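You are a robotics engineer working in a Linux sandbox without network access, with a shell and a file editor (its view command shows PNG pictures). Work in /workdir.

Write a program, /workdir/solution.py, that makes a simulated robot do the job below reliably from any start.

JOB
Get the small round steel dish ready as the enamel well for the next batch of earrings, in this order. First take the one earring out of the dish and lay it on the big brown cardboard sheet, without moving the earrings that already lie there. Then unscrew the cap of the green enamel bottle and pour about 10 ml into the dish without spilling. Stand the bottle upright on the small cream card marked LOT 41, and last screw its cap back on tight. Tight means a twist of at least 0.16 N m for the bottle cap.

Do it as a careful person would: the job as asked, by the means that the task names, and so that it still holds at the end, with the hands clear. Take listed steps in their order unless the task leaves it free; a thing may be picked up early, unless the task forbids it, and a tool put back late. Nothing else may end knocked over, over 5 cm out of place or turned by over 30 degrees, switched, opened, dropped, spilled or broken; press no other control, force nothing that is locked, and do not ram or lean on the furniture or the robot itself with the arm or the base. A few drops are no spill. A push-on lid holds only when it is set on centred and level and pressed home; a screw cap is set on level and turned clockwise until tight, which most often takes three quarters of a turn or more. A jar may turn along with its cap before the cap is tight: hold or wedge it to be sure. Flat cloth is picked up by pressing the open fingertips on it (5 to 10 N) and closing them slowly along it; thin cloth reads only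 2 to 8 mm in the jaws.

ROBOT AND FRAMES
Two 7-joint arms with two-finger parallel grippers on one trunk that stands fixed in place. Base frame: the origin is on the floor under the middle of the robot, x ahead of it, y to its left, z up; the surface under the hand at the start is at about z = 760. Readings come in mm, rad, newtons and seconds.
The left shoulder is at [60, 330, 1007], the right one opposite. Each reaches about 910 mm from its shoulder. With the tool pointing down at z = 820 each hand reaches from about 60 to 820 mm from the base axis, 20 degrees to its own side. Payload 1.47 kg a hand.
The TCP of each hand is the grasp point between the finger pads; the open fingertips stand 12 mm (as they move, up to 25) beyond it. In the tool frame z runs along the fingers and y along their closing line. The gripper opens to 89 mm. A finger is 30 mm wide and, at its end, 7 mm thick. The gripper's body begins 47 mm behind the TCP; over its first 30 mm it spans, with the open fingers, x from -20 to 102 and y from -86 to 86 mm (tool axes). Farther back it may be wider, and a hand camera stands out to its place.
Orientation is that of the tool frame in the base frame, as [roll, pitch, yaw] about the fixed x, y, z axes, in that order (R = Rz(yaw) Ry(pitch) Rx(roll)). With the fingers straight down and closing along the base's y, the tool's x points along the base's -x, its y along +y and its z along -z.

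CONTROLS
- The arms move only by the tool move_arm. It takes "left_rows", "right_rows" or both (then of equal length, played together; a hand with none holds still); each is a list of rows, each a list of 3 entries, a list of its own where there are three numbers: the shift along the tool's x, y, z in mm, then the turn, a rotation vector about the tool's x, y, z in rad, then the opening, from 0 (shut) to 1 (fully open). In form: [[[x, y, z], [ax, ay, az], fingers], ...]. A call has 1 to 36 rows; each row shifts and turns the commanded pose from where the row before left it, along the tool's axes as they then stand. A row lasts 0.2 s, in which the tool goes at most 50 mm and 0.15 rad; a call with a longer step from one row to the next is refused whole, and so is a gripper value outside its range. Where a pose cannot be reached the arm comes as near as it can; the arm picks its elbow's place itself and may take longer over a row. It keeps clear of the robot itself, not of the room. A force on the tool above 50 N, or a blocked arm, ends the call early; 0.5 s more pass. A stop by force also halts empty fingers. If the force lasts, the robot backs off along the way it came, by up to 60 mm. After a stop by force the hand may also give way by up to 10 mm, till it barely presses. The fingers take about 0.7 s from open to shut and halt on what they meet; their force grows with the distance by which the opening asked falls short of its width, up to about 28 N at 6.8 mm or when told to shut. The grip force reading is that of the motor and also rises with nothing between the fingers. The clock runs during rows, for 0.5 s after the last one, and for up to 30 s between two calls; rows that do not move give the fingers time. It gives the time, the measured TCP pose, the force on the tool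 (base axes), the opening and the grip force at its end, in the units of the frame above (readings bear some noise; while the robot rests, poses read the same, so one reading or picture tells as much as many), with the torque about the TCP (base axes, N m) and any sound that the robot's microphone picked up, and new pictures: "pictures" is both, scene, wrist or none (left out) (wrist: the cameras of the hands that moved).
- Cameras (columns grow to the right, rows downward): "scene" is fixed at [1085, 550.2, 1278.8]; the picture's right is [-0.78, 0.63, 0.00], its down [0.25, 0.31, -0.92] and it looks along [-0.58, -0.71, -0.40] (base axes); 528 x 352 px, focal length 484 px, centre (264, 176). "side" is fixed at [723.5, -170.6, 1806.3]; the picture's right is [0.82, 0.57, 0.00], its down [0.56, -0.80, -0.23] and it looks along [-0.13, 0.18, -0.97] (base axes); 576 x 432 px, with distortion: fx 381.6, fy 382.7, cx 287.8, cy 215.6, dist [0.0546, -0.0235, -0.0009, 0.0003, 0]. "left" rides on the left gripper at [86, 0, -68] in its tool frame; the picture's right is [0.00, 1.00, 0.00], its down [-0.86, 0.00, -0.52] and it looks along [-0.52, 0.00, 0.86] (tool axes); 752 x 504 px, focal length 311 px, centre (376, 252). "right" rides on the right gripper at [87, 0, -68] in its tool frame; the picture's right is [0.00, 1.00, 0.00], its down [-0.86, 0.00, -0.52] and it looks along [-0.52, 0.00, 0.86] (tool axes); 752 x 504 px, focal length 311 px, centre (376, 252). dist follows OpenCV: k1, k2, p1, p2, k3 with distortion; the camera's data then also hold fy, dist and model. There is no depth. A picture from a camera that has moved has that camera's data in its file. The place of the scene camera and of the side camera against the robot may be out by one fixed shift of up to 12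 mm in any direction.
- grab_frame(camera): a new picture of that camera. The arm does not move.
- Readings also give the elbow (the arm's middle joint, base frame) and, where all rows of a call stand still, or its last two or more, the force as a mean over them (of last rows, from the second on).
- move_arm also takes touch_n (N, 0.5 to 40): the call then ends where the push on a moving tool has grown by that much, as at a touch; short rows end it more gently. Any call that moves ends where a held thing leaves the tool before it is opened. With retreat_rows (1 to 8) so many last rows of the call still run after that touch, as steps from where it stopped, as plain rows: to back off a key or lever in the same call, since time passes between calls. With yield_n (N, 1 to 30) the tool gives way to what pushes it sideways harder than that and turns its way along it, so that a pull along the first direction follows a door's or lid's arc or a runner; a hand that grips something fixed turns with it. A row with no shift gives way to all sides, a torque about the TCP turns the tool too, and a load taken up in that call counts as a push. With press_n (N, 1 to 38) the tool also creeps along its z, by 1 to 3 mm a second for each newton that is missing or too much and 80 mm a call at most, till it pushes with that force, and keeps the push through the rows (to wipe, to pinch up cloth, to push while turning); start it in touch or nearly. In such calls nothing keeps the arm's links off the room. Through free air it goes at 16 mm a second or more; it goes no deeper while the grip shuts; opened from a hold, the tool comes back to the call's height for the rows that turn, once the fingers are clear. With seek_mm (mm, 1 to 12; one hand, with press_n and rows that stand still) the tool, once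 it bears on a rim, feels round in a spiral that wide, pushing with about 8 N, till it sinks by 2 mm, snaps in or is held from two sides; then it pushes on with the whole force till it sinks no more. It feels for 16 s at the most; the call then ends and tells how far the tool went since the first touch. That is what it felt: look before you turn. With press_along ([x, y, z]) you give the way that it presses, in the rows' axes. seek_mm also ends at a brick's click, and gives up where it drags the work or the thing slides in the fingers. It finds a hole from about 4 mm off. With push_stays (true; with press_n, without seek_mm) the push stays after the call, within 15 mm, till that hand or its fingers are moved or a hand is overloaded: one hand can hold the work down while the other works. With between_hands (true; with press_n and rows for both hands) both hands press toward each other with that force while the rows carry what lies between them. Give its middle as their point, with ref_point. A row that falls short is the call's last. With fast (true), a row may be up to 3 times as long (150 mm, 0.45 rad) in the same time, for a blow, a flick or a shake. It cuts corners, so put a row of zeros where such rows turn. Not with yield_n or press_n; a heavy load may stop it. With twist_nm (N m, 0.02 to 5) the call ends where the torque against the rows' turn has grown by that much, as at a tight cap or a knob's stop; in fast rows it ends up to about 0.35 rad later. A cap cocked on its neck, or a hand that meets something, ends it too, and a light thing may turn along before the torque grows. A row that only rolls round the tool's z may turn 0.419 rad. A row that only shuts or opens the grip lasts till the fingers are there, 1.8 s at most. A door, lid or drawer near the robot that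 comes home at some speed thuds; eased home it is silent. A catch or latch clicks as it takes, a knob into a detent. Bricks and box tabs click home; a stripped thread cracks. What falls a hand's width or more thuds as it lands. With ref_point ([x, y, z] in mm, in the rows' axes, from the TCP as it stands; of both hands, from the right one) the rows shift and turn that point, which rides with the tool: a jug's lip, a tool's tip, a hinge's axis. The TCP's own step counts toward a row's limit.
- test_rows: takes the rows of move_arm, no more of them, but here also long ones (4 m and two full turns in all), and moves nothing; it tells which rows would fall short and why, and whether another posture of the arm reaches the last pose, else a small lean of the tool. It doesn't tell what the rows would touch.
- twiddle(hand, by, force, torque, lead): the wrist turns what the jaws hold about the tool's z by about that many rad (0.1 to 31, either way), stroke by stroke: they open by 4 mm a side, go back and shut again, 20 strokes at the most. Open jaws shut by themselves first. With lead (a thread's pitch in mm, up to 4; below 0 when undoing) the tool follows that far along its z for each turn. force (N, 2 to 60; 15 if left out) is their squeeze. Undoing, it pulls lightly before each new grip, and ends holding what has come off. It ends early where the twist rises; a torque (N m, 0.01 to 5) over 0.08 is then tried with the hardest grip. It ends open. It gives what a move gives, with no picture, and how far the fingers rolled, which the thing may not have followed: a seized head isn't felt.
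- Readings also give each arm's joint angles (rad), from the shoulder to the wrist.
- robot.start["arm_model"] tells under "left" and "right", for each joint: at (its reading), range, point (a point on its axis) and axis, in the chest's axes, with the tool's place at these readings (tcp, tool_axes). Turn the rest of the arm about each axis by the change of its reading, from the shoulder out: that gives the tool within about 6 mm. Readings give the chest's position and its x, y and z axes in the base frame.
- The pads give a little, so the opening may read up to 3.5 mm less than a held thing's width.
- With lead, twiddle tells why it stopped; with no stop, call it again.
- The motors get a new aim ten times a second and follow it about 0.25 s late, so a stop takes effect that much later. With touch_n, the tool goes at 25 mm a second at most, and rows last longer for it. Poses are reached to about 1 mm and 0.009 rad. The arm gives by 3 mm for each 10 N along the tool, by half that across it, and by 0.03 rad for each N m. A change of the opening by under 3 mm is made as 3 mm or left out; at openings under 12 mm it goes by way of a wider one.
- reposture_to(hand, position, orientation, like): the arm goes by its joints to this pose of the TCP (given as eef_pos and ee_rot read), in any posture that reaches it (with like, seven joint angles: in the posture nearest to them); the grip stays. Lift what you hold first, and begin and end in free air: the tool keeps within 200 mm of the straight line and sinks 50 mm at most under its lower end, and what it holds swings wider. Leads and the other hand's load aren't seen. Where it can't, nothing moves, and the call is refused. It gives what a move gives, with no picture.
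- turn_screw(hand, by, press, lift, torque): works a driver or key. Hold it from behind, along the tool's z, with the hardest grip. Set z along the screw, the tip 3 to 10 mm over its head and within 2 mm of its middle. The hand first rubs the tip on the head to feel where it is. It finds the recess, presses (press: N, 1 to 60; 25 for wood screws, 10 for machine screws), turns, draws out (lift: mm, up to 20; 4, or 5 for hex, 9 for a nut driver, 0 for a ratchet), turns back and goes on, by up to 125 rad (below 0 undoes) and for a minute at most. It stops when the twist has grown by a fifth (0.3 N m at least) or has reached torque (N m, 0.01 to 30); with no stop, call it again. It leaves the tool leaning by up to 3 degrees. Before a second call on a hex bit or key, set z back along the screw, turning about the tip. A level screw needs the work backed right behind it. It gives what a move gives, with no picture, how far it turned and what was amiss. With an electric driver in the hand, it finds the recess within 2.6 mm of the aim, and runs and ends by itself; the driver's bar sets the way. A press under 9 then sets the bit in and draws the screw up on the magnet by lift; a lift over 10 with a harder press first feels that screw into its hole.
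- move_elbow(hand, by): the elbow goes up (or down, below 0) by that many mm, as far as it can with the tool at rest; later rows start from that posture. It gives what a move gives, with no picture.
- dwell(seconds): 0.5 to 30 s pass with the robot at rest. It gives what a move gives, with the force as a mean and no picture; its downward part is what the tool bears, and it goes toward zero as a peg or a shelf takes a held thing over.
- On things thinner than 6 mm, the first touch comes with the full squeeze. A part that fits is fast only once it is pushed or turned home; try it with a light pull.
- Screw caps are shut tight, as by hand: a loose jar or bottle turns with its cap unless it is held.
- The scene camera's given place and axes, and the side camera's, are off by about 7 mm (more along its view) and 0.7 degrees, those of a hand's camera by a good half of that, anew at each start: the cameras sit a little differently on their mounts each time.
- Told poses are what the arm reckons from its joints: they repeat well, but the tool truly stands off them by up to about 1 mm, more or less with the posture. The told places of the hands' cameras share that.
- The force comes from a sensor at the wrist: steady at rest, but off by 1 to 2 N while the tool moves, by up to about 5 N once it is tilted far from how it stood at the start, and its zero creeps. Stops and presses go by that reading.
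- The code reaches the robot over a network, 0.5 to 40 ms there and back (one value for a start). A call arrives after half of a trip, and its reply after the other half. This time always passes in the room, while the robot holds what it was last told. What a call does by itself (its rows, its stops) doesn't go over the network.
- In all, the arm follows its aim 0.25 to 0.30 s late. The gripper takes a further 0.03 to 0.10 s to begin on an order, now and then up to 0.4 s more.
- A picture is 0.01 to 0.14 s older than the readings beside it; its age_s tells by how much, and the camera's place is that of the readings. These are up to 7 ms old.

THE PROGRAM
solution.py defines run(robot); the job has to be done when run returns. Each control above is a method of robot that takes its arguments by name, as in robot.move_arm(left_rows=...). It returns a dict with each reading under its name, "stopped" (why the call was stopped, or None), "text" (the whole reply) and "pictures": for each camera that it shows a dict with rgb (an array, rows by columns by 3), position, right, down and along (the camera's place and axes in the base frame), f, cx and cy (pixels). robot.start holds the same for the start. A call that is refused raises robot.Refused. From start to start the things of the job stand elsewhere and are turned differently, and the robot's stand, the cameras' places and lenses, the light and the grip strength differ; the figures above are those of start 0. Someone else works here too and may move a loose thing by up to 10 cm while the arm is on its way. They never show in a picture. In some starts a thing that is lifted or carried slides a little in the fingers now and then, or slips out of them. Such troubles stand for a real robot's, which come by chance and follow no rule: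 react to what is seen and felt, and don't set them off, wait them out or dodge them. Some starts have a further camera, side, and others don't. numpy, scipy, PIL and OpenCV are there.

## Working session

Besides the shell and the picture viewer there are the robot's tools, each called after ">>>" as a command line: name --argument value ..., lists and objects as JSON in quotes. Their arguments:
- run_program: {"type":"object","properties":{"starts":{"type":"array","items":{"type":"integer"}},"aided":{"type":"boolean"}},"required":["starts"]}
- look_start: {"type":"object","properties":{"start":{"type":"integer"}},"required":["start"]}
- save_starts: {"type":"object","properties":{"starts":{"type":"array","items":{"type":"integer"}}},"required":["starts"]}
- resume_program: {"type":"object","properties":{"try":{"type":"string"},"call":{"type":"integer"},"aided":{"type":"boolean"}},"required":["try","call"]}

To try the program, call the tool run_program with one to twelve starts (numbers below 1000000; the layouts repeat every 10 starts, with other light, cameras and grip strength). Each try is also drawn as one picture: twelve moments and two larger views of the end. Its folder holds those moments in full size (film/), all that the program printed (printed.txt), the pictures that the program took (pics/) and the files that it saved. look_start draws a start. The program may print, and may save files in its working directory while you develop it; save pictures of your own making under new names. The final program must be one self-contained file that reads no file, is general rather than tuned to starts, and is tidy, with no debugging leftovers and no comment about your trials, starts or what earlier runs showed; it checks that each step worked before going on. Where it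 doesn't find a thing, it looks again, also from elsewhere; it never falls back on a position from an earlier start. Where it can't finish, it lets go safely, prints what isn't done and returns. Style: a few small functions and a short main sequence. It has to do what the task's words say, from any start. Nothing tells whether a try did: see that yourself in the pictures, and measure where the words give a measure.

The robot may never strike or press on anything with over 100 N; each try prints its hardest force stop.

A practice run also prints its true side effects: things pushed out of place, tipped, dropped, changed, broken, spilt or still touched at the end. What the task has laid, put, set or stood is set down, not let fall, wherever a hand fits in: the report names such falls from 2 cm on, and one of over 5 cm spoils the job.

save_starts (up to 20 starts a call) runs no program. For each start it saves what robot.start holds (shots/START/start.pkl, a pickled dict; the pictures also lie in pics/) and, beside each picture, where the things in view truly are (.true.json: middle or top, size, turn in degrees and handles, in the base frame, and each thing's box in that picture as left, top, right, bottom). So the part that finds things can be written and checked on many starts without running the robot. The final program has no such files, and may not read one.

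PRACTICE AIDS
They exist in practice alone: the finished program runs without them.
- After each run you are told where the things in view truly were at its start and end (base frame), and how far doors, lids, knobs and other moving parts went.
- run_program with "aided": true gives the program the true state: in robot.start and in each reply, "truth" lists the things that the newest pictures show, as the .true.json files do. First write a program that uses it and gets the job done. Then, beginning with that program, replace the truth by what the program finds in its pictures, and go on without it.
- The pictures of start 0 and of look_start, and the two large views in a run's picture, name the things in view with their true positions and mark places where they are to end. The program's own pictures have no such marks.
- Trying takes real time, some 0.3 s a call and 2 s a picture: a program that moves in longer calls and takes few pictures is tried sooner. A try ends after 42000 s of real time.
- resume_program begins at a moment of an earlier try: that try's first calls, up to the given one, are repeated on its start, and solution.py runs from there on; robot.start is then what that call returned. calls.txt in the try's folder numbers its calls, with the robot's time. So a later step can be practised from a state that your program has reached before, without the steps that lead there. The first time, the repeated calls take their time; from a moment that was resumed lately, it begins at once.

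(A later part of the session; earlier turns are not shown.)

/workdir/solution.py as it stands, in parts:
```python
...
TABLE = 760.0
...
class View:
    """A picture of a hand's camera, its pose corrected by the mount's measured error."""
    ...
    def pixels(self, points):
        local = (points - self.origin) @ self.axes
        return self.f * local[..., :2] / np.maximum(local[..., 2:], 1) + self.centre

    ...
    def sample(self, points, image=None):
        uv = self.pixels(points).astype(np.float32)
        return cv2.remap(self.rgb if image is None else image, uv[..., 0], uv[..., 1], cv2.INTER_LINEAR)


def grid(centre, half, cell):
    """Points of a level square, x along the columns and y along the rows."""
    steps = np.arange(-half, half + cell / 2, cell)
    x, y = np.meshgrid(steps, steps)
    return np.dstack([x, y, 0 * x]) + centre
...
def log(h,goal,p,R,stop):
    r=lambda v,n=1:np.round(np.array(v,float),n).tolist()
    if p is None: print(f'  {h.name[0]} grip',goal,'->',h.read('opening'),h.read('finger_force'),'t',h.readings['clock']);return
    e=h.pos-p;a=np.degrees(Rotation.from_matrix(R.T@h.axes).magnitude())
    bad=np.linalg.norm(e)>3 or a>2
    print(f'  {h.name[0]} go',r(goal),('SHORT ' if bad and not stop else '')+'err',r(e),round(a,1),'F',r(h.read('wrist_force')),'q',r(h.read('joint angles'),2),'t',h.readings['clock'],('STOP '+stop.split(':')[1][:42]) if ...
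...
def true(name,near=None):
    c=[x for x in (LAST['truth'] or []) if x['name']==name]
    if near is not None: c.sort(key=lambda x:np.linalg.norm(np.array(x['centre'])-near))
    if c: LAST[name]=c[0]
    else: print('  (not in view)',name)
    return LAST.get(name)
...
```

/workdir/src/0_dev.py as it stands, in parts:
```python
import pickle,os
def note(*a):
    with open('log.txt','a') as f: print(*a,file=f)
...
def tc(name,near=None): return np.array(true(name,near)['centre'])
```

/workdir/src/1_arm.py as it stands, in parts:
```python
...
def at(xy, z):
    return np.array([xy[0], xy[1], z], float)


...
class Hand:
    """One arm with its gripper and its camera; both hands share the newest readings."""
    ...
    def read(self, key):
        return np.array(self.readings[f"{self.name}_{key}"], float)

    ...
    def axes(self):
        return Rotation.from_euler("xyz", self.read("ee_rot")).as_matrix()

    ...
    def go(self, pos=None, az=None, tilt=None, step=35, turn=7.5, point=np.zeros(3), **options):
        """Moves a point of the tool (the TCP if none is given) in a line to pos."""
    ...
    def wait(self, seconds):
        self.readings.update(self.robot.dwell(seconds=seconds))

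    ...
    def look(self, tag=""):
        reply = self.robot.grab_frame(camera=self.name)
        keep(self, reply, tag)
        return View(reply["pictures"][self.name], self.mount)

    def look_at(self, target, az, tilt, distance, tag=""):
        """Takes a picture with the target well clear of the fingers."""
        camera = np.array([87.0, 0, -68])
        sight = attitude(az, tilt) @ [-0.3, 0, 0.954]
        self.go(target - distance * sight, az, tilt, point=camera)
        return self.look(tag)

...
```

```bash
cd /workdir
sed -i "s/^import pickle,os/import pickle,os\ndef note(*a):\n    with open('log.txt','a') as f: print(*a,file=f)/; s/print(f'  {h.name/note(f'  {h.name/g; s/print('  (not in view)'/note('  (not in view)'/" src/0_dev.py
for s in 0 3 5 8; do echo == $s; grep -E 'SHORT|^earring|staged|not in|r grip|STOP the held|limit' runs/009_start$s/printed.txt | cut -c1-170; done; grep -E '^  l go' runs/009_start5/printed.txt | sed -n 4,13p | cut -c1-150;  grep -E '^  l go' runs/009_start8/printed.txt | sed -n 4,13p | cut -c1-150; ls runs/009_start0/*.pkl | xargs -n1 basename | tr '\n' ' '
```

```text
== 0
  r grip 0 -> 5.6 26.6 t 22.7
  r go [590.0, -61.0, 830.0, 180.0, -0.6] SHORT err [-1.0, 0.2, -5.6] 0.1 F [-0.1, 0.1, 0.1] q [0.61, 0.57, -0.16, 1.69, 0.1, 0.88, -2.74] t 24.1 
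  r grip 24 -> 24.1 0.1 t 33.1
  r go [674.8, -194.0, 901.8, 180.0, 10.0] SHORT err [-13.8, 0.0, 3.5] 2.5 F [0.3, 0.0, 0.1] q [0.22, 1.26, -0.12, 0.44, 0.14, 1.57, -2.97] t 35.1 
earring {'name': 'green earring', 'centre': [691.0, -196.0, 765.0], 'size': [15.0, 17.0, 6.0], 'yaw': 95.0, 'tilt': 14, 'foot_top_z': [761.0, 770.0]} [758.0, -184.0, 762.
staged {'name': 'green enamel bottle', 'centre': [390.0, -150.0, 806.0], 'size': [33.0, 33.0, 92.0], 'yaw': -72.0, 'tilt': 0, 'foot_top_z': [760.0, 852.0]}
  r grip 0 -> 32.0 28.1 t 81.9
== 3
  r go [520.0, -112.9, 1049.7, 90.0, 20.0] SHORT err [8.5, 41.1, 8.7] 72.1 F [0.0, 0.3, -0.1] q [-1.87, -1.63, 0.97, 1.7, 1.54, 2.25, 3.06] t 7.0 
  r go [432.6, -100.0, 1036.5, 0.0, 35.0] SHORT err [128.2, -30.3, 33.8] 161.2 F [0.0, 0.0, -0.1] q [-1.87, -1.63, 0.97, 1.7, 1.54, 2.25, 3.06] t 7.8 
  r go [640.0, -99.3, 1016.8, 90.0, 15.0] SHORT err [-111.5, 35.4, 36.1] 71.1 F [0.1, 0.1, 0.0] q [-1.87, -1.63, 0.97, 1.7, 1.54, 2.25, 3.06] t 9.1 
  r go [640.0, -104.2, 901.9, 90.0, 15.0] SHORT err [-111.5, 40.3, 151.0] 71.1 F [0.1, 0.2, -0.2] q [-1.87, -1.63, 0.97, 1.7, 1.54, 2.25, 3.06] t 9.9 
  r grip 0 -> 6.1 27.0 t 17.2
  r grip 24 -> 24.1 0.2 t 26.3
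  r go [724.8, -243.0, 901.8, 180.0, 10.0] SHORT err [-37.7, -1.0, 7.1] 6.9 F [0.3, -0.3, -0.2] q [-2.82, -1.5, 1.38, 0.42, 1.71, 1.77, 3.06] t 29.1 
earring {'name': 'green earring', 'centre': [742.0, -246.0, 765.0], 'size': [15.0, 17.0, 6.0], 'yaw': -99.0, 'tilt': 166, 'foot_top_z': [761.0, 770.0]} [808.0, -233.0, 76
  r go [640.0, -104.2, 901.9, 90.0, 15.0] SHORT err [117.3, -73.6, 12.2] 87.2 F [0.2, -0.4, -0.4] q [-2.72, -1.51, 1.38, 0.58, 1.7, 1.78, 3.05] t 30.0 
  r go [420.0, -300.0, 950.0, 90.0, 0.0] SHORT err [265.7, 44.4, -97.8] 68.4 F [0.4, -0.3, -0.4] q [-2.31, -1.54, 1.34, 1.29, 1.6, 1.84, 3.06] t 32.2 
  l go [779.3, 206.4, 1061.2, 350.3, 39.4] SHORT err [1.1, -3.0, 0.3] 0.4 F [-0.2, -0.1, -0.7] q [-0.25, 0.5, 0.45, 1.76, -0.58, 0.27, 0.41] t 50.9 
  l go [390.0, -150.0, 975.0, 350.3, 39.4] SHORT err [-1.3, 1.9, 3.0] 0.3 F [-0.1, -0.4, -0.8] q [0.6, 0.13, 0.55, 2.01, -0.91, 0.82, 1.55] t 62.4 
staged {'name': 'green enamel bottle', 'centre': [389.0, -151.0, 806.0], 'size': [33.0, 33.0, 92.0], 'yaw': -125.0, 'tilt': 0, 'foot_top_z': [760.0, 852.0]}
  r grip 0 -> 32.3 28.0 t 76.3
== 5
  r grip 0 -> 5.7 26.7 t 22.4
  r go [590.0, -110.0, 830.0, 179.9, -0.3] SHORT err [-1.4, 0.1, -4.1] 0.6 F [0.1, 0.0, -0.1] q [0.77, 0.55, -0.43, 1.77, 0.29, 0.89, -2.94] t 23.8 
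  r grip 24 -> 24.0 0.1 t 31.0
  r go [674.8, -243.0, 901.8, 180.0, 10.0] SHORT err [-9.7, 0.2, 1.9] 1.7 F [0.2, -0.5, 0.1] q [0.13, 1.29, -0.02, 0.39, 0.04, 1.61, -3.02] t 33.4 
earring {'name': 'green earring', 'centre': [692.0, -243.0, 765.0], 'size': [15.0, 17.0, 6.0], 'yaw': 97.0, 'tilt': 14, 'foot_top_z': [761.0, 770.0]} [758.0, -234.0, 762.
  l go [756.3, 126.3, 1041.5, 343.7, 49.0] SHORT err [-0.8, -2.8, -2.7] 0.6 F [-1.0, 0.9, 0.6] q [1.27, 1.09, -1.3, 1.7, 1.85, 0.66, -1.05] t 55.8 
staged {'name': 'green enamel bottle', 'centre': [390.0, -150.0, 806.0], 'size': [33.0, 33.0, 92.0], 'yaw': 12.0, 'tilt': 0, 'foot_top_z': [760.0, 852.0]}
  r grip 0 -> 31.5 28.3 t 84.8
== 8
  r grip 0 -> 6.1 27.1 t 22.1
  r grip 24 -> 24.0 0.0 t 33.1
  r go [674.8, -194.0, 901.8, 180.0, 10.0] SHORT err [-14.4, -0.1, 1.4] 2.5 F [-0.4, 0.0, -0.2] q [0.18, 1.22, 0.04, 0.52, -0.01, 1.52, -2.94] t 35.1 
earring {'name': 'green earring', 'centre': [691.0, -191.0, 765.0], 'size': [15.0, 17.0, 6.0], 'yaw': 98.0, 'tilt': 14, 'foot_top_z': [761.0, 770.0]} [758.0, -184.0, 762.
staged {'name': 'green enamel bottle', 'centre': [390.0, -150.0, 806.0], 'size': [33.0, 33.0, 92.0], 'yaw': 35.0, 'tilt': 0, 'foot_top_z': [760.0, 852.0]}
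  r grip 0 -> 32.3 27.8 t 78.6
  l go [420.5, 120.0, 1074.7, 360.0, 35.0] err [0.5, 0.3, -1.2] 0.7 F [-0.3, 0.5, 0.2] q [2.62, 1.38, -2.0, 2.67, 1.16, 0.97, -0.1] t 52.9 
  l go [756.3, 126.3, 1041.5, 343.7, 49.0] SHORT err [-0.8, -2.8, -2.7] 0.6 F [-1.0, 0.9, 0.6] q [1.27, 1.09, -1.3, 1.7, 1.85, 0.66, -1.05] t 55.8 
  l go [850.8, 98.6, 892.8, 343.7, 49.0] err [0.1, 0.2, 1.6] 0.3 F [-1.0, 0.7, 0.6] q [0.96, 1.31, -1.24, 1.21, 1.78, 0.65, -0.79] t 57.7 
  l go [887.0, 88.0, 850.0, 343.7, 49.0] err [-0.3, 0.1, -1.2] 0.1 F [-1.2, 0.7, 0.5] q [0.78, 1.46, -1.21, 0.9, 1.75, 0.59, -0.65] t 60.2 
  l go [887.0, 88.0, 975.0, 343.7, 49.0] err [0.5, -0.2, -0.8] 0.1 F [-0.7, 1.2, -0.4] q [0.77, 1.3, -1.32, 0.88, 1.59, 0.76, -0.52] t 63.3 
  l go [390.0, -150.0, 975.0, 343.7, 49.0] err [-0.9, 1.4, 1.3] 0.2 F [-0.6, 0.8, -0.3] q [1.27, 0.06, -0.16, 2.14, -1.17, 0.64, 1.72] t 70.3 
  l go [390.0, -150.0, 860.0, 343.7, 49.0] err [0.6, -0.1, -0.4] 0.3 F [-0.9, 0.7, -0.1] q [1.26, 0.3, -0.17, 2.15, -1.5, 0.54, 2.12] t 72.0 
  l go [390.0, -150.0, 835.0, 343.7, 49.0] err [0.2, -0.4, 14.7] 0.3 F [-0.8, 0.7, 0.9] q [1.26, 0.32, -0.17, 2.14, -1.52, 0.55, 2.15] t 74.5 STOP  th
  l go [381.5, -147.9, 917.5, 343.7, 49.2] err [-0.1, 0.6, -0.2] 0.3 F [-0.7, 0.4, 0.1] q [1.24, 0.19, -0.14, 2.16, -1.36, 0.58, 1.94] t 76.3 
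  l go [390.0, -70.0, 1000.0, 450.0, 0.0] err [-0.2, 0.7, -0.5] 0.5 F [-0.1, -0.4, 0.5] q [1.03, 0.14, -0.16, 1.78, 0.03, 1.22, 2.44] t 80.1 
  l go [420.5, 120.0, 1074.7, 360.0, 35.0] err [0.2, 0.9, -0.2] 0.2 F [-0.3, -0.1, 0.6] q [2.62, 1.38, -2.01, 2.67, 1.16, 0.98, -0.12] t 52.4 
  l go [510.3, 236.0, 1067.9, 348.2, 35.0] err [0.0, 0.2, 0.5] 0.2 F [-0.2, 0.0, 0.5] q [2.25, 0.94, -2.09, 2.64, 1.34, 0.79, -0.92] t 54.2 
  l go [578.5, 221.8, 909.2, 348.2, 10.0] err [-0.2, -0.9, -0.7] 0.7 F [0.6, -0.1, -0.3] q [1.48, 0.75, -1.52, 2.0, 0.91, 1.09, -0.61] t 55.6 
  l go [587.0, 220.0, 850.0, 348.2, 10.0] err [-0.4, 0.7, -0.5] 0.1 F [-0.2, -0.2, 0.3] q [1.4, 0.81, -1.37, 2.04, 1.03, 0.98, -0.67] t 57.4 
  l go [587.0, 220.0, 975.0, 348.2, 10.0] err [0.2, 1.4, 0.6] 0.2 F [-0.2, 0.0, -0.5] q [1.5, 0.72, -1.63, 1.88, 0.83, 1.22, -0.55] t 60.4 
  l go [390.0, -150.0, 975.0, 348.2, 10.0] err [-0.8, -0.7, 2.6] 0.4 F [0.1, 0.0, -0.4] q [2.06, 0.98, -1.62, 1.61, 0.95, 1.41, 0.22] t 64.4 
  l go [390.0, -150.0, 860.0, 348.2, 10.0] err [0.3, 0.2, 0.9] 0.2 F [-0.1, 0.1, -0.1] q [2.06, 1.11, -1.46, 1.77, 1.1, 1.22, 0.17] t 66.2 
  l go [390.0, -150.0, 835.0, 348.2, 10.0] err [0.2, -0.1, 14.4] 0.2 F [-0.1, -0.3, 0.5] q [2.06, 1.11, -1.44, 1.78, 1.11, 1.19, 0.16] t 68.7 STOP  th
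  l go [388.2, -149.7, 921.1, 348.2, 9.9] err [-0.9, 0.2, 0.4] 0.5 F [-0.1, -0.4, -0.5] q [2.08, 1.05, -1.53, 1.73, 1.03, 1.28, 0.18] t 70.7 
  l go [390.0, -70.0, 1000.0, 450.0, 0.0] err [0.9, 0.5, 0.1] 0.2 F [0.3, -0.2, -0.3] q [1.98, 1.09, -1.81, 1.68, 1.06, 1.74, 1.77] t 74.0 
k001_calR.pkl k002_calR.pkl k003_calR.pkl k004_dish.pkl k005_ear.pkl k006_ear.pkl k007_held.pkl k008_spot.pkl k009_laid.pkl k010_empty.pkl k011_calL.pkl k012_calL.pkl k013_calL.pkl k014_bot.pkl k015_bot.pkl k016_botnear.pkl k017_carry.pkl k018_carry.pkl k019_side.pkl k020_inhand.pkl k021_top.pkl k022_off.pkl k023_off.pkl k024_cap.pkl k025_cap.pkl k026_open.pkl 
```

```bash
cd /workdir
python3 -c "
import pickle
for s in range(20):
    d=pickle.load(open(f'shots/{s}/start.pkl','rb'))
    if s in(0,3,13,19): print(s,d['left_joint angles'],d['right_joint angles'],d['right_ee_rot'])"
cat > e9.py <<'E'
def run(robot):
    rd=dict(robot.start);rd.update(robot.dwell(seconds=.5));L,R=Hand(robot,'left',rd),Hand(robot,'right',rd)
    L.gap=R.gap=0
    R.look('open');b=tc('green enamel bottle');dish=tc('steel dish')
    lip=R.axes.T@(b+[0,10,46]-R.pos)
    def tip(th,turn=4,back=0):
        t=np.radians(max(th,40));h=max(787+8+41/np.tan(t)+6/np.sin(t),803)
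        R.go(at(dish+[0,-2-back,0],h),90,84-th,point=lip,turn=turn,step=20)
    def weigh(n):
        R.go(at(dish+[0,-30,0],910),90,84,point=lip,step=20)
        out=[]
        for i in range(n):
            R.wait(6);out.append(R.read('mean force')[2])
        note('WEIGH',rd['clock'],np.round(out,3),round(np.mean(out),3),R.read('moment'),L.read('mean force'))
    def away(tag):
        R.go(at(dish+[0,-110,0],910),90,84,point=lip,step=20)
        L.look_at(at(dish,772),270,10,170,tag+'L1');L.look_at(at(dish,772),315,45,170,tag+'L2')
        L.go([450,150,950])
    weigh(6);away('v0');weigh(3)
    for k,(th,n) in enumerate(((95,5),(97,4),(99,4),(104,6))):
        tip(40);tip(80);R.look(f'v{k}pre');tip(th,2)
        for i in range(n):
            R.look(f'v{k}flow{i}');R.wait(1)
        tip(75,6)
        for i,w in enumerate((.5,3,8)):
            R.wait(w);R.look(f'v{k+1}rest{i}')
        tip(40);weigh(3);away(f'v{k+1}');weigh(3)
E
cat src/1_arm.py src/0_dev.py e9.py > solution.py
```

```text
0 [0.672, -0.314, -0.253, 2.042, -0.079, 1.407, -2.698] [1.131, -0.511, -0.442, 2.03, -0.209, 1.58, -2.4] [3.14, 0.0, 3.14]
3 [1.108, -0.426, -0.422, 2.063, -0.171, 1.473, -2.405] [-0.468, 0.138, -0.284, 1.763, 0.04, 1.246, 2.379] [3.141, 0.0, -3.142]
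13 [0.672, -0.304, -0.248, 2.016, -0.073, 1.422, -2.695] [1.436, -0.442, -0.855, 2.087, -0.335, 1.365, -2.442] [3.142, 0.0, -3.14]
19 [1.415, -0.752, -0.829, 2.222, -0.531, 1.494, -2.353] [0.41, -0.003, 0.07, 1.852, 0.0, 1.293, -2.663] [3.142, 0.0, 3.141]
```

>>> resume_program --try "009_start0" --call 84 --aided true

```text
start 0: the program ran to its end; ended at 530 s after 161 calls; force stops 0; side effects: enamel green/cap tipped; enamel green is still touched; enamel green/cap is still touched; picture: runs/010_start0/film.png
truly, at the start (base frame, mm): green earring middle [590.0, -61.0, 769.0], turned 90.0 degrees; cardboard sheet middle [758.0, -184.0, 762.0], turned 90.0 degrees; green enamel bottle middle [639.0, 145.0, 806.0], turned -72.0 degrees; steel dish middle [590.0, -60.0, 774.0], turned 90.0 degrees; lot card middle [480.0, 20.0, 760.0], turned 90.0 degrees; bottle cap middle [515.0, 330.0, 852.0], turned 90.0 degrees; bottle cap middle [570.0, 275.0, 852.0], turned 90.0 degrees; bottle cap middle [639.0, 145.0, 848.0], turned -72.0 degrees; black enamel bottle middle [515.0, 330.0, 808.0], turned 90.0 degrees; yellow enamel bottle middle [570.0, 275.0, 808.0], turned 90.0 degrees; bottle cap middle [575.0, 385.0, 852.0], turned 90.0 degrees; bottle cap middle [510.0, 450.0, 864.0], turned -90.0 degrees; spray button middle [685.0, 86.0, 861.0], slid to -0.0 (shut 0.0, open 5.0); white enamel bottle middle [575.0, 385.0, 808.0], turned 90.0 degrees; hardener bottle middle [510.0, 450.0, 814.0], turned -90.0 degrees; thinner spray bottle middle [685.0, 86.0, 805.0], turned 30.0 degrees
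truly, at the end (base frame, mm): cardboard sheet middle [758.0, -184.0, 762.0], turned 90.0 degrees; green enamel bottle middle [591.0, -99.0, 864.0], turned -73.0 degrees; steel dish middle [591.0, -59.0, 774.0], turned 90.0 degrees; lot card middle [480.0, 20.0, 760.0], turned 90.0 degrees; bottle cap middle [460.0, 142.0, 935.0], turned 54.0 degrees; red earring middle [712.0, -34.0, 768.0], turned -22.0 degrees; red earring middle [713.0, -25.0, 772.0], turned -55.0 degrees; red earring middle [713.0, -35.0, 762.0], turned -101.0 degrees; red earring middle [715.0, -26.0, 769.0], turned -87.0 degrees; red earring middle [726.0, -39.0, 771.0], turned 82.0 degrees; red earring middle [722.0, -35.0, 766.0], turned -50.0 degrees; red earring middle [716.0, -27.0, 764.0], turned -7.0 degrees; red earring middle [712.0, -23.0, 762.0], turned 94.0 degrees; red earring middle [726.0, -34.0, 769.0], turned 25.0 degrees; red earring middle [726.0, -18.0, 770.0], turned -125.0 degrees; red earring middle [717.0, -12.0, 765.0], turned 136.0 degrees
truly, parts that move: spray button slides from 0 (shut) to 5 (open) mm: -0 at the start, -0 to -0 on the way, -0 at the end
```

```bash
cd /workdir; grep -E 'WEIGH|SHORT|STOP' runs/010_start0/log.txt | cut -c1-170; cat > pm.py <<'E'
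import sys,cv2,numpy as np,pickle,os
# pm.py out cols scale x0,y0,x1,y1 pkls...
out,cols,sc=sys.argv[1],int(sys.argv[2]),float(sys.argv[3]);box=list(map(int,sys.argv[4].split(',')))
ims=[]
for f in sys.argv[5:]:
    im=pickle.load(open(f,'rb'))['pic']['rgb'][box[1]:box[3],box[0]:box[2],::-1]
    im=cv2.resize(im,None,fx=sc,fy=sc,interpolation=cv2.INTER_CUBIC if sc>1 else cv2.INTER_AREA)
    p=f.split('/');cv2.putText(im,p[-2].split('start')[-1]+' '+p[-1][1:-4],(3,12),0,.4,(0,255,255),1);ims.append(im)
while len(ims)%cols: ims.append(np.zeros_like(ims[0]))
cv2.imwrite(out,np.vstack([np.hstack(ims[i:i+cols]) for i in range(0,len(ims),cols)]))
E
python3 pm.py v/a.png 8 .65 236,70,516,320 runs/010_start0/*{flow,rest}*.pkl; python3 pm.py v/a.png 8 .65 236,70,516,320 $(ls runs/010_start0/*.pkl | grep -E 'flow|rest'); python3 pm.py v/b.png 5 1.3 276,60,476,260 runs/010_start0/*L1.pkl runs/010_start0/*L2.pkl
```

```text
WEIGH 163.9 [-0.45 -0.49 -0.56 -0.54 -0.57 -0.57] -0.53 [-0.01 -0.01  0.05] [ 0.13 -0.09 -0.14]
WEIGH 196.3 [-0.71 -0.71 -0.71] -0.71 [0.01 0.   0.02] [ 0.39 -0.37  0.03]
WEIGH 249.6 [-0.52 -0.54 -0.53] -0.53 [ 0.05 -0.01  0.03] [ 0.39 -0.16  0.25]
WEIGH 279.1 [-0.56 -0.57 -0.6 ] -0.577 [ 0.05 -0.02  0.06] [ 0.26 -0.27  0.3 ]
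WEIGH 331.1 [-0.75 -0.75 -0.77] -0.757 [ 0.06 -0.02  0.01] [ 0.17 -0.25  0.4 ]
WEIGH 362.6 [-0.55 -0.52 -0.51] -0.527 [ 0.04 -0.03  0.04] [ 0.38 -0.16 -0.04]
WEIGH 415.3 [-0.73 -0.73 -0.73] -0.73 [ 0.06 -0.02  0.03] [ 0.22 -0.14  0.09]
WEIGH 445.1 [-0.62 -0.63 -0.63] -0.627 [ 0.02 -0.02  0.03] [ 0.38 -0.13  0.18]
WEIGH 501.1 [-0.58 -0.63 -0.59] -0.6 [ 0.04 -0.03  0.01] [ 0.48 -0.02  0.05]
WEIGH 530.5 [-0.5  -0.54 -0.53] -0.523 [ 0.02 -0.02  0.04] [ 0.4  -0.1   0.12]
```

View /workdir/v/a.png

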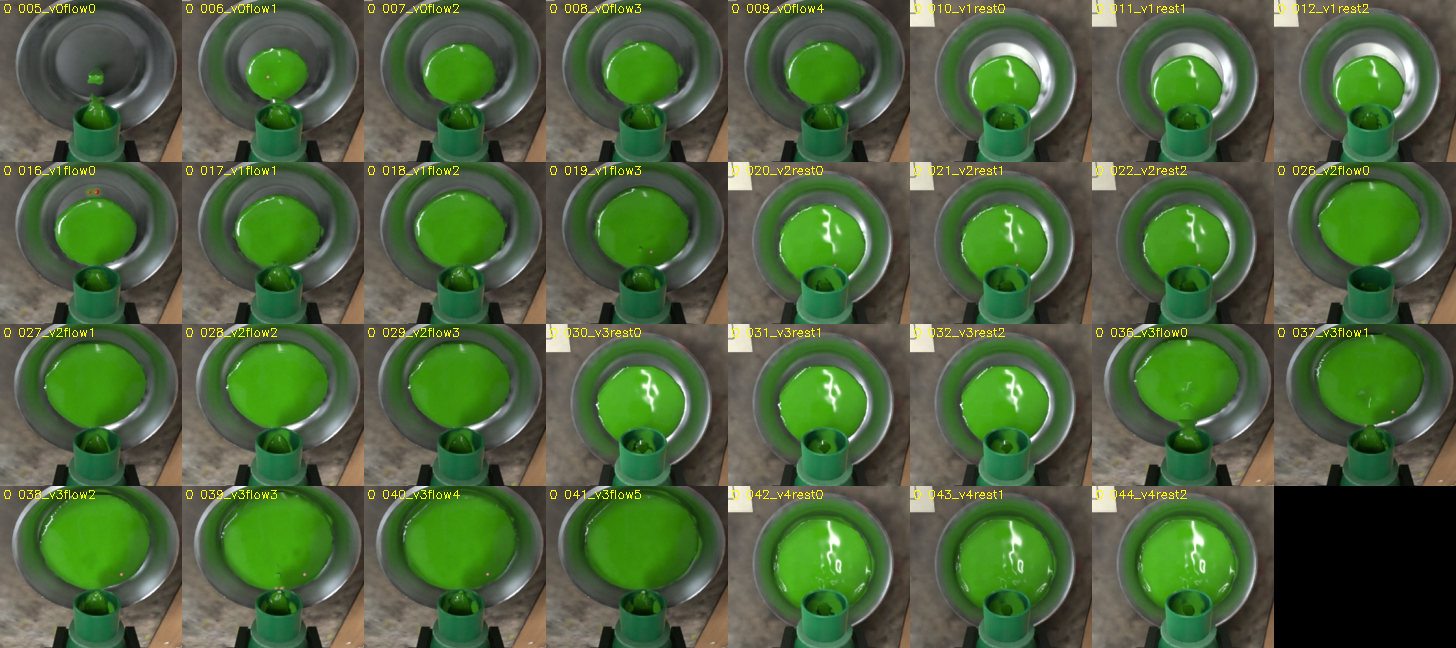

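View /workdir/v/b.png

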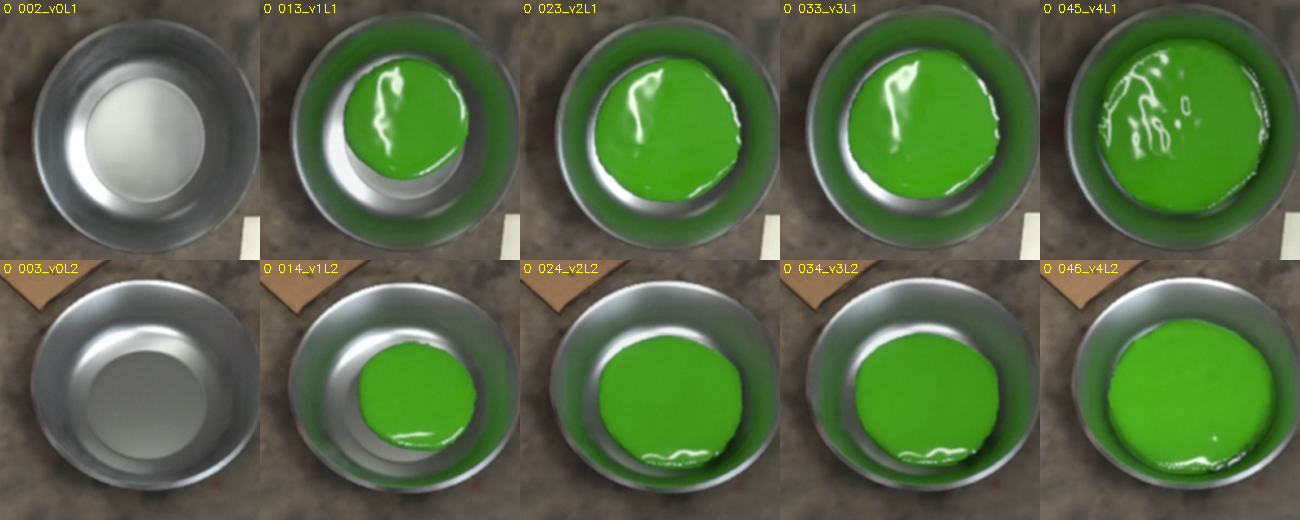

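```bash
cd /workdir; ls -la --time-style=full-iso runs/010_start0/{solution.py,log.txt,film.png} runs/010_start0/k00[12]* runs/010_start0/k046*| cut -c30-
cat > src/2_calib.py <<'E'


def table_texture(view, points):
    """The bench's fine pattern as seen from above, and where the view truly shows it."""
    grey = view.sample(points, cv2.cvtColor(view.rgb, cv2.COLOR_RGB2GRAY)).astype(np.float32)
    u, v = np.moveaxis(view.pixels(points), -1, 0)
    clear = (u > 5) & (u < view.rgb.shape[1] - 5) & (v > 5) & (v < 270)
    return cv2.GaussianBlur(grey, (0, 0), 1.2) - cv2.GaussianBlur(grey, (0, 0), 7), clear


def matching_pixels(first, second, centre, size=20, reach=18):
    """Pairs of pixels at which two views show the same spot of the bench."""
    points = grid(centre, 260, 1.0)
    (a, clear_a), (b, clear_b) = table_texture(first, points), table_texture(second, points)
    pairs, wide = [], size + reach
    for row in range(wide, len(points) - wide, 20):
        for col in range(wide, len(points) - wide, 20):
            patch = np.s_[row - size:row + size + 1, col - size:col + size + 1]
            if not (clear_a[patch].all() and clear_b[patch].all()):
                continue
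            score = cv2.matchTemplate(b[row - wide:row + wide + 1, col - wide:col + wide + 1], a[patch], cv2.TM_CCOEFF_NORMED)
            y, x = np.unravel_index(score.argmax(), score.shape)
            if score[y, x] > 0.7 and 0 < min(x, y) and max(x, y) < 2 * reach:
                peak = lambda s: (s[0] - s[2]) / (2 * (s[0] - 2 * s[1] + s[2]))
                shift = [x - reach + peak(score[y, x - 1:x + 2]), y - reach + peak(score[y - 1:y + 2, x]), 0]
                pairs.append((first.pixels(points[row, col]), second.pixels(points[row, col] + shift)))
    return np.reshape(pairs, (-1, 2, 2))


def fit_mount(pictures, centre):
    """The shift (mm) and turn (mrad) of a camera on its mount that make its pictures of the bench agree."""
    mount = np.zeros(6)
    for _ in range(2):
        views = [View(picture, mount) for picture in pictures]
        pairs = {(i, j): matching_pixels(views[i], views[j], centre) for i in range(len(views)) for j in range(i)}

        def misfit(m):
            views = [View(picture, m) for picture in pictures]
            gaps = [views[i].points(p[:, 0], TABLE) - views[j].points(p[:, 1], TABLE) for (i, j), p in pairs.items()]
            return np.r_[np.concatenate(gaps)[:, :2].ravel(), m / 20]

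        mount = least_squares(misfit, mount, loss="soft_l1", f_scale=0.5).x
    note('calib',np.round(mount,1),[len(p) for p in pairs.values()],'med',np.median(np.abs(misfit(mount))).round(2))
    return mount
E
cat > off.py <<'E'
import glob,pickle
for f in sorted(glob.glob('src/[1-8]*.py')): exec(open(f).read())
note=print
np.set_printoptions(precision=2,suppress=True,linewidth=200)
def K(run,tag): return [pickle.load(open(f,'rb')) for f in sorted(glob.glob(f'runs/{run}/k*_{tag}.pkl'))]
def T(k,name):
    c=[x for x in k['truth'] or [] if x['name']==name];return c[0] if c else None
E
cat > t2.py <<'E'
exec(open('off.py').read())
import time
M={}
for s in (0,3,5,8):
    for h,tag,c in(('right','calR',[520,-100,760.]),('left','calL',[520,120,760.])):
        t=time.time();ks=K(f'009_start{s}',tag);M[s,h]=fit_mount([k['pic'] for k in ks],np.array(c));print(s,h,round(time.time()-t,1))
pickle.dump(M,open('mounts.pkl','wb'))
E
python3 t2.py
```

```text
277 1970-01-01 00:00:00.000000000 +0000 runs/010_start0/film.png
013 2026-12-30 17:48:15.215404374 +0000 runs/010_start0/k001_open.pkl
985 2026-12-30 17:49:39.667001278 +0000 runs/010_start0/k002_v0L1.pkl
987 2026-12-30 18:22:26.677769903 +0000 runs/010_start0/k046_v4L2.pkl
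872 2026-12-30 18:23:00.114169869 +0000 runs/010_start0/log.txt
389 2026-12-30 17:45:01.384256185 +0000 runs/010_start0/solution.py
calib [-2.  -4.5 14.3 -1.8 -3.9 -1.1] [54, 138, 56] med 0.21
0 right 0.6
calib [ -2.5 -43.6 187.6   1.7  21.  -94. ] [43, 114, 45] med 0.31
0 left 0.6
calib [ 12.8 -37.3  80.5   5.4 -41.7 -10.6] [95, 94, 126] med 0.05
3 right 0.7
calib [ -0.    8.1 -26.5  -1.2  -3.7  18.7] [144, 228, 159] med 0.12
3 left 0.8
calib [ -0.4 -27.9 111.   -7.1  -3.5  -0.8] [2, 7, 3] med 0.26
5 right 0.5
calib [ -0.5  -5.5  32.7   9.8  13.3 -15. ] [98, 176, 104] med 0.19
5 left 0.7
calib [  0.8 -45.6 186.7  -1.6   5.4   2. ] [1, 7, 2] med 0.11
8 right 0.5
calib [  1.5   0.8 -11.8   1.1  -1.4   5.3] [141, 206, 153] med 0.16
8 left 0.8
```

```bash
cd /workdir
python3 - <<'E'
import re
s=open('src/2_calib.py').read()
s=s.replace("gaps = [views[i].points(p[:, 0], TABLE) - views[j].points(p[:, 1], TABLE) for (i, j), p in pairs.items()]","gaps = [views[j].pixels(views[i].points(p[:, 0], TABLE)) - p[:, 1] for (i, j), p in pairs.items()]")
s=s.replace("np.concatenate(gaps)[:, :2].ravel(), m / 20]","np.concatenate(gaps).ravel(), m / 10]")
open('src/2_calib.py','w').write(s)
E
cat > t2.py <<'E'
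exec(open('off.py').read())
M={};ims=[]
for s in (0,3,5,8):
    for h,tags,c in(('right',['calR','dish'],[520,-100,760.]),('left',['calL'],[520,120,760.])):
        ks=sum([K(f'009_start{s}',t) for t in tags],[])
        pics=[k['pic'] for k in ks]+[pickle.load(open(f'shots/{s}/start.pkl','rb'))['pictures'][h]]
        print(s,h,end=' ');M[s,h]=fit_mount(pics,np.array(c))
        if h=='right' and s in(0,5): ims.append(np.hstack([View(p,np.zeros(6)).sample(grid(np.array(c),260,1.5)) for p in pics[:4]]))
pickle.dump(M,open('mounts.pkl','wb'));cv2.imwrite('v/a.png',np.vstack(ims)[:,:,::-1])
E
python3 t2.py
```

```text
0 right calib [-1.8 -0.6 -3.9 -3.4 -4.3 -3.2] [87, 184, 88, 58, 146, 47, 159, 126, 114, 89] med 0.22
0 left calib [-5.9  2.2  7.3 -0.1 -1.9 -0.1] [120, 206, 122, 194, 153, 150] med 0.2
3 right calib [ 3.5  4.3  9.5  3.3 -5.   2.8] [155, 156, 199, 155, 199, 198, 6, 4, 4, 4] med 0.06
3 left calib [-0.1 -0.3  4.9 -3.   0.9  1.3] [121, 206, 132, 138, 132, 92] med 0.18
5 right calib [-0.2 -0.6  1.9 -1.9 -3.1 -9. ] [64, 179, 73, 55, 158, 53, 137, 104, 107, 87] med 0.27
5 left calib [0.  1.5 2.1 7.7 5.9 9.3] [105, 197, 120, 154, 112, 108] med 0.18
8 right calib [ 4.  -1.2  4.  -0.3  1.7  4.6] [66, 184, 78, 46, 107, 45, 183, 106, 160, 77] med 0.16
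8 left calib [ 1.6 -3.9  6.2 -0.1  0.9 -6.6] [99, 184, 119, 171, 127, 125] med 0.15
```

View /workdir/v/a.png

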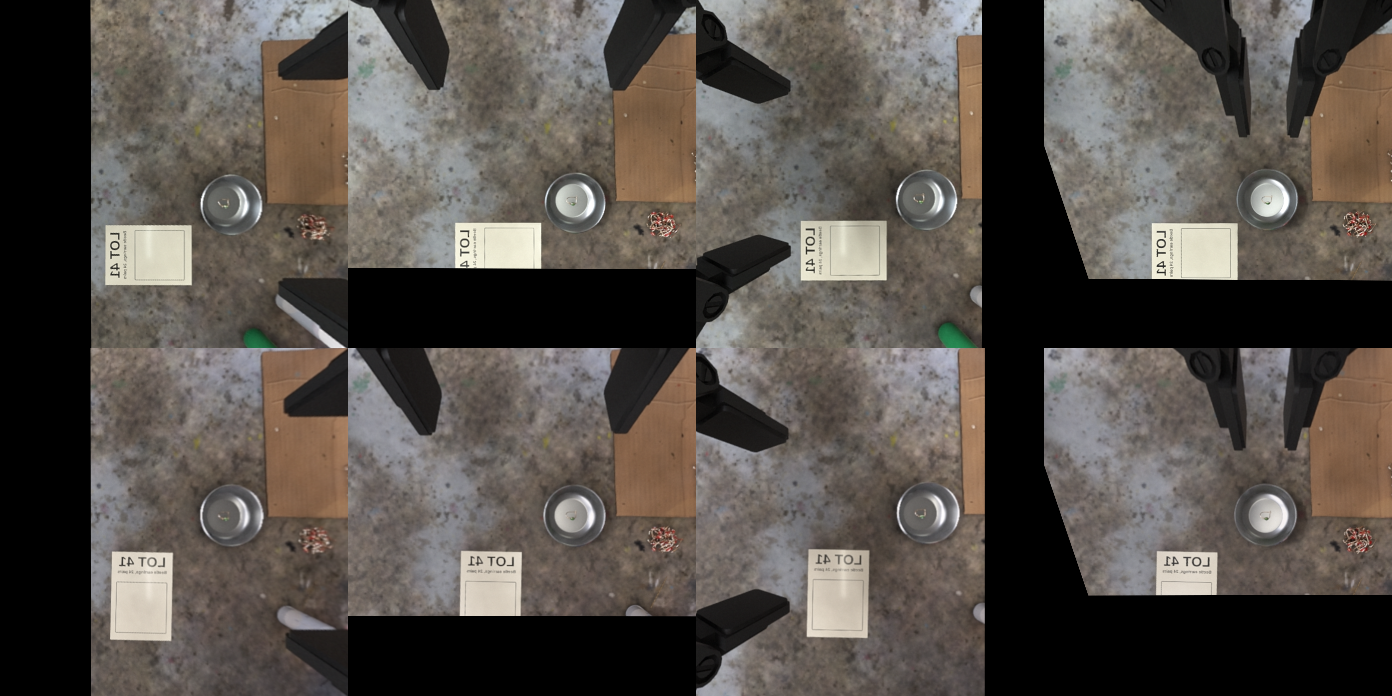

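```bash
cd /workdir; cat > t3.py <<'E'
exec(open('off.py').read())
run='010_start0'
L1=[K(run,f'v{i}L1')[0] for i in range(5)];L2=[K(run,f'v{i}L2')[0] for i in range(5)]
pics=[k['pic'] for k in K('009_start0','calL')+[L1[0],L2[0]]+K('009_start0','cap')+K('009_start0','top')]
ml=fit_mount(pics,np.array([520,50,760.]))
pics=[k['pic'] for t in('calR','dish','empty','laid','spot') for k in K('009_start0',t)]+[K(run,'v0pre')[0]['pic']]
mr=fit_mount(pics,np.array([560,-100,760.]))
pickle.dump((ml,mr),open('m0.pkl','wb'))
c=np.array([591,-59,0.])
ims=[]
for z in(767,772,787):
    ims.append(np.hstack([View(k['pic'],m).sample(grid(at(c,z),48,.28)) for k,m in((L1[0],ml),(L2[0],ml),(L1[4],ml),(L2[4],ml))]))
im=np.vstack(ims).copy();n=ims[0].shape[0]
for i in range(3):
    for j in range(4):
        for r in(22,33,41.5):
            for a in range(0,360,10): cv2.circle(im,(int(j*n+48/.28+r/.28*np.cos(a/57.3)+.5),int(i*n+48/.28+r/.28*np.sin(a/57.3)+.5)),1,(255,0,0),-1)
cv2.imwrite('v/a.png',im[:,:,::-1])
E
python3 t3.py
```

```text
calib [-6.   2.8  7.1  1.6 -2.1  1.2] [110, 207, 117, 27, 0, 22, 34, 10, 52, 10, 51, 0, 44, 16, 24, 60, 34, 49, 0, 0, 0, 19, 3, 12, 1, 7, 39, 0] med 0.25
calib [-2.6  0.5 -2.5  1.1 -2.7  0.1] [85, 184, 87, 52, 148, 46, 23, 48, 30, 50, 0, 17, 12, 7, 4, 0, 18, 33, 6, 2, 25, 18, 32, 17, 42, 45, 3, 2] med 0.42
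```

View /workdir/v/a.png

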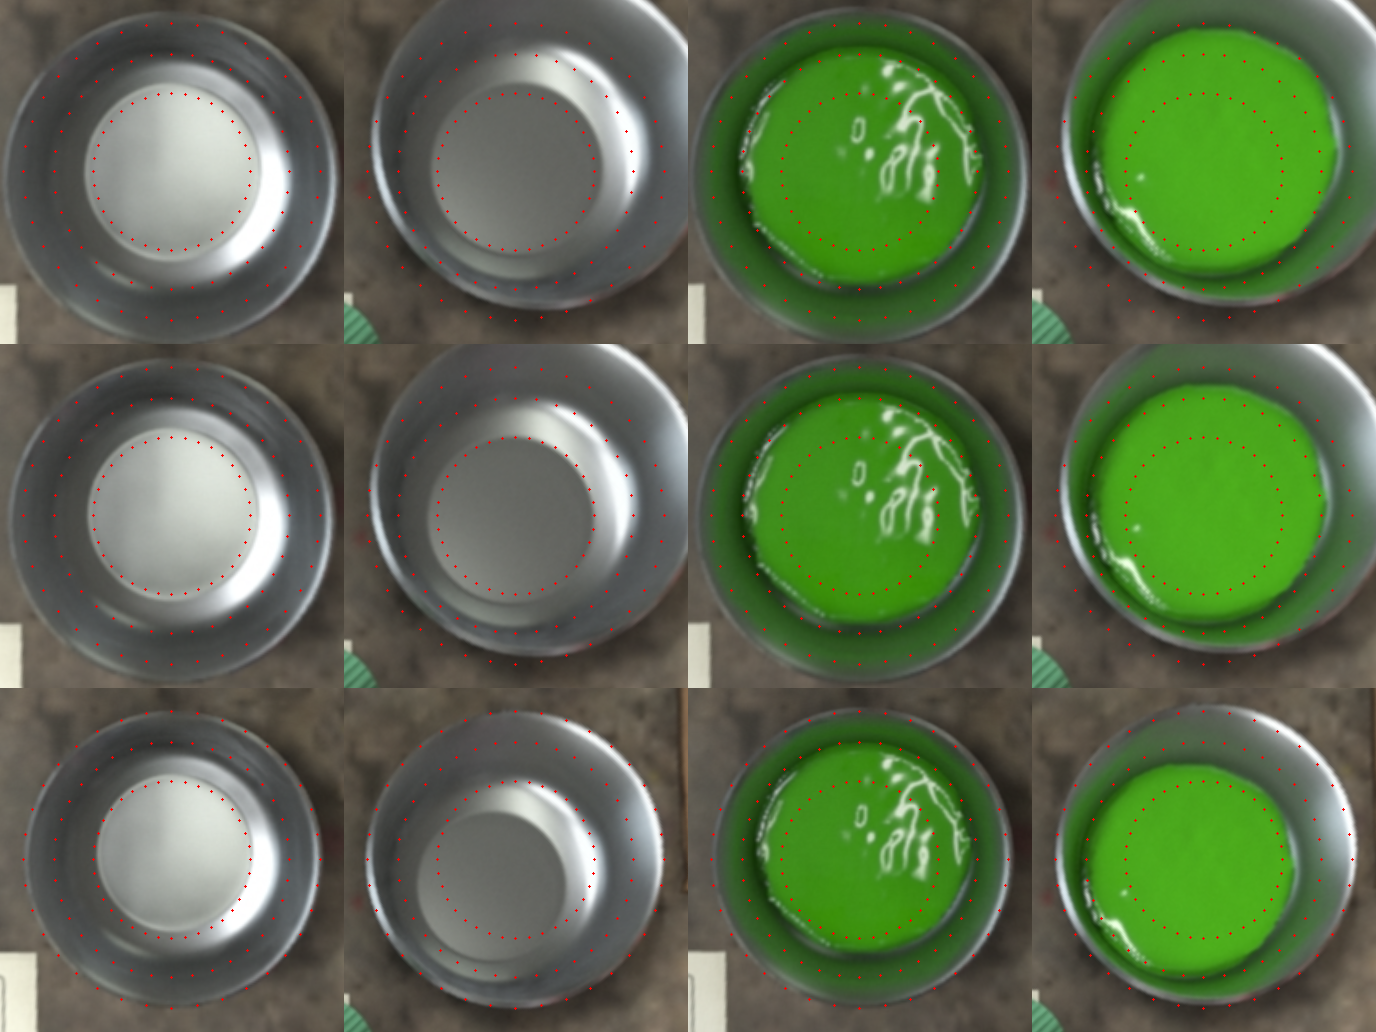

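```bash
cd /workdir; cat > t4.py <<'E'
exec(open('off.py').read())
run='010_start0'
ml,mr=pickle.load(open('m0.pkl','rb'))
def polar(view,c,z,rs,n=120,img=None):
    a=np.arange(n)*2*np.pi/n
    P=np.dstack([c[0]+np.outer(np.cos(a),rs),c[1]+np.outer(np.sin(a),rs),np.full((n,len(rs)),z)])
    return view.sample(P,img).astype(np.float32),a
def circ(pts):
    f=lambda p:np.hypot(*(pts-p[:2]).T)-p[2]
    return least_squares(f,[*pts.mean(0),30],loss='cauchy',f_scale=.25).x
def rim(view,c,z=787.):
    rs=np.arange(38,45,.1)
    for _ in range(2):
        im,a=polar(view,c,z,rs)
        g=np.linalg.norm(np.gradient(cv2.GaussianBlur(im,(0,0),sigmaX=2,sigmaY=.5),axis=1),axis=2)
        r=rs[g.argmax(1)];p=circ(c[:2]+np.c_[np.cos(a),np.sin(a)]*r[:,None]);c=p[:2]
    return p
def edge(view,c,z):
    rs=np.arange(10,38,.1);im,a=polar(view,c,z,rs)
    gr=im[...,1]-im[...,2]
    lev=np.median(gr[:,:40]);r=np.array([rs[np.nonzero(g>.62*lev)[0].max()] if (g>.62*lev).any() else 10 for g in gr])
    return c[:2]+np.c_[np.cos(a),np.sin(a)]*r[:,None]
c=np.array([591,-59.])
for i in range(0,5):
    vs=[View(K(run,f'v{i}{t}')[0]['pic'],ml) for t in('L1','L2')]
    rims=[rim(v,c) for v in vs];print('v',i,'rims',*rims)
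    for z in(765,767,769,771,773,775,777):
        if i==0:
            ps=[]
            for v,r in zip(vs,rims):
                rs=np.arange(21,28,.1);im,a=polar(v,r[:2],z,rs);g=np.linalg.norm(np.gradient(cv2.GaussianBlur(im,(0,0),sigmaX=2,sigmaY=.5),axis=1),axis=2)
                ps.append(circ(np.c_[np.cos(a),np.sin(a)]*rs[g.argmax(1)][:,None]))
        else: ps=[circ(edge(v,r[:2],z)-r[:2]) for v,r in zip(vs,rims)]
        print('  z',z,*ps,'diff',ps[0][:2]-ps[1][:2])
print([v.origin for v in vs])
E
python3 t4.py
```

```text
v 0 rims [591.82 -59.65  41.06] [590.62 -59.09  41.59]
  z 765 [-0.63  1.02 25.1 ] [ 1.38 -1.79 24.38] diff [-2.01  2.81]
  z 767 [-0.57  0.82 24.81] [ 0.68 -0.94 24.06] diff [-1.25  1.76]
  z 769 [-0.52  0.62 24.52] [-0.04 -0.13 23.75] diff [-0.48  0.75]
  z 771 [-0.46  0.42 24.23] [-0.78  0.68 23.42] diff [ 0.32 -0.26]
  z 773 [-0.41  0.21 23.93] [-1.4   1.38 23.19] diff [ 0.99 -1.16]
  z 775 [-0.34  0.   23.65] [-1.69  1.94 23.26] diff [ 1.34 -1.94]
  z 777 [-0.28 -0.22 23.38] [-2.38  2.76 22.96] diff [ 2.1  -2.97]
v 1 rims [591.64 -59.77  41.  ] [590.85 -59.62  41.69]
  z 765 [ 0.1  -5.61 22.74] [ 1.67 -8.99 23.69] diff [-1.57  3.39]
  z 767 [ 0.13 -5.74 22.49] [ 1.08 -8.07 23.36] diff [-0.95  2.33]
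  z 769 [ 0.2  -5.84 22.22] [ 0.39 -7.13 23.01] diff [-0.19  1.29]
  z 771 [ 0.22 -5.99 21.95] [-0.35 -6.25 22.72] diff [0.57 0.25]
  z 773 [ 0.33 -6.1  21.66] [-1.1  -5.32 22.4 ] diff [ 1.43 -0.77]
  z 775 [ 0.39 -6.24 21.42] [-1.78 -4.42 22.1 ] diff [ 2.17 -1.82]
  z 777 [ 0.44 -6.35 21.13] [-2.46 -3.51 21.77] diff [ 2.9  -2.84]
v 2 rims [592.13 -59.66  41.04] [590.95 -59.    41.66]
  z 765 [-0.78 -1.37 28.24] [ 2.01 -5.02 28.94] diff [-2.79  3.66]
  z 767 [-0.77 -1.57 27.96] [ 1.3  -4.17 28.56] diff [-2.07  2.6 ]
  z 769 [-0.63 -1.74 27.6 ] [ 0.59 -3.29 28.17] diff [-1.22  1.56]
  z 771 [-0.03 -1.81 26.94] [-0.12 -2.39 27.76] diff [0.09 0.57]
  z 773 [ 0.05 -1.9  26.54] [-0.82 -1.51 27.37] diff [ 0.87 -0.39]
  z 775 [-0.29 -2.26 26.59] [-1.53 -0.63 26.99] diff [ 1.23 -1.62]
  z 777 [-0.23 -2.45 26.29] [-2.23  0.25 26.6 ] diff [ 2.  -2.7]
v 3 rims [591.89 -60.21  41.63] [591.84 -60.24  42.23]
  z 765 [-0.87 -1.34 28.65] [ 2.04 -4.91 29.25] diff [-2.9   3.57]
  z 767 [-0.19 -1.55 28.01] [ 1.36 -4.09 28.86] diff [-1.55  2.54]
  z 769 [-0.67 -1.72 27.97] [ 0.6  -3.21 28.47] diff [-1.27  1.49]
  z 771 [-0.58 -1.89 27.61] [-0.09 -2.37 28.08] diff [-0.49  0.48]
  z 773 [-0.07 -1.97 27.  ] [-0.83 -1.48 27.69] diff [ 0.76 -0.5 ]
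  z 775 [-0.55 -2.15 26.98] [-1.59 -0.62 27.31] diff [ 1.04 -1.53]
  z 777 [-0.52 -2.32 26.67] [-2.29  0.23 26.91] diff [ 1.77 -2.55]
v 4 rims [592.15 -60.18  41.53] [591.69 -60.59  42.15]
  z 765 [-0.02 -0.72 33.35] [ 3.13 -4.19 33.05] diff [-3.15  3.47]
  z 767 [ 0.04 -0.89 32.94] [ 1.83 -4.14 33.57] diff [-1.79  3.24]
  z 769 [ 0.06 -1.07 32.54] [ 1.31 -3.42 33.14] diff [-1.25  2.36]
  z 771 [ 0.16 -1.24 32.14] [ 1.75 -3.39 31.77] diff [-1.59  2.15]
  z 773 [ 0.2  -1.4  31.74] [-0.08 -1.68 32.21] diff [0.28 0.28]
  z 775 [ 0.18 -1.57 31.38] [ 0.19 -1.42 31.02] diff [-0.01 -0.15]
  z 777 [ 0.29 -1.71 30.94] [-1.69  0.08 31.36] diff [ 1.98 -1.79]
[array([597.16, -75.26, 934.11]), array([538.7 ,   0.31, 916.33])]
```

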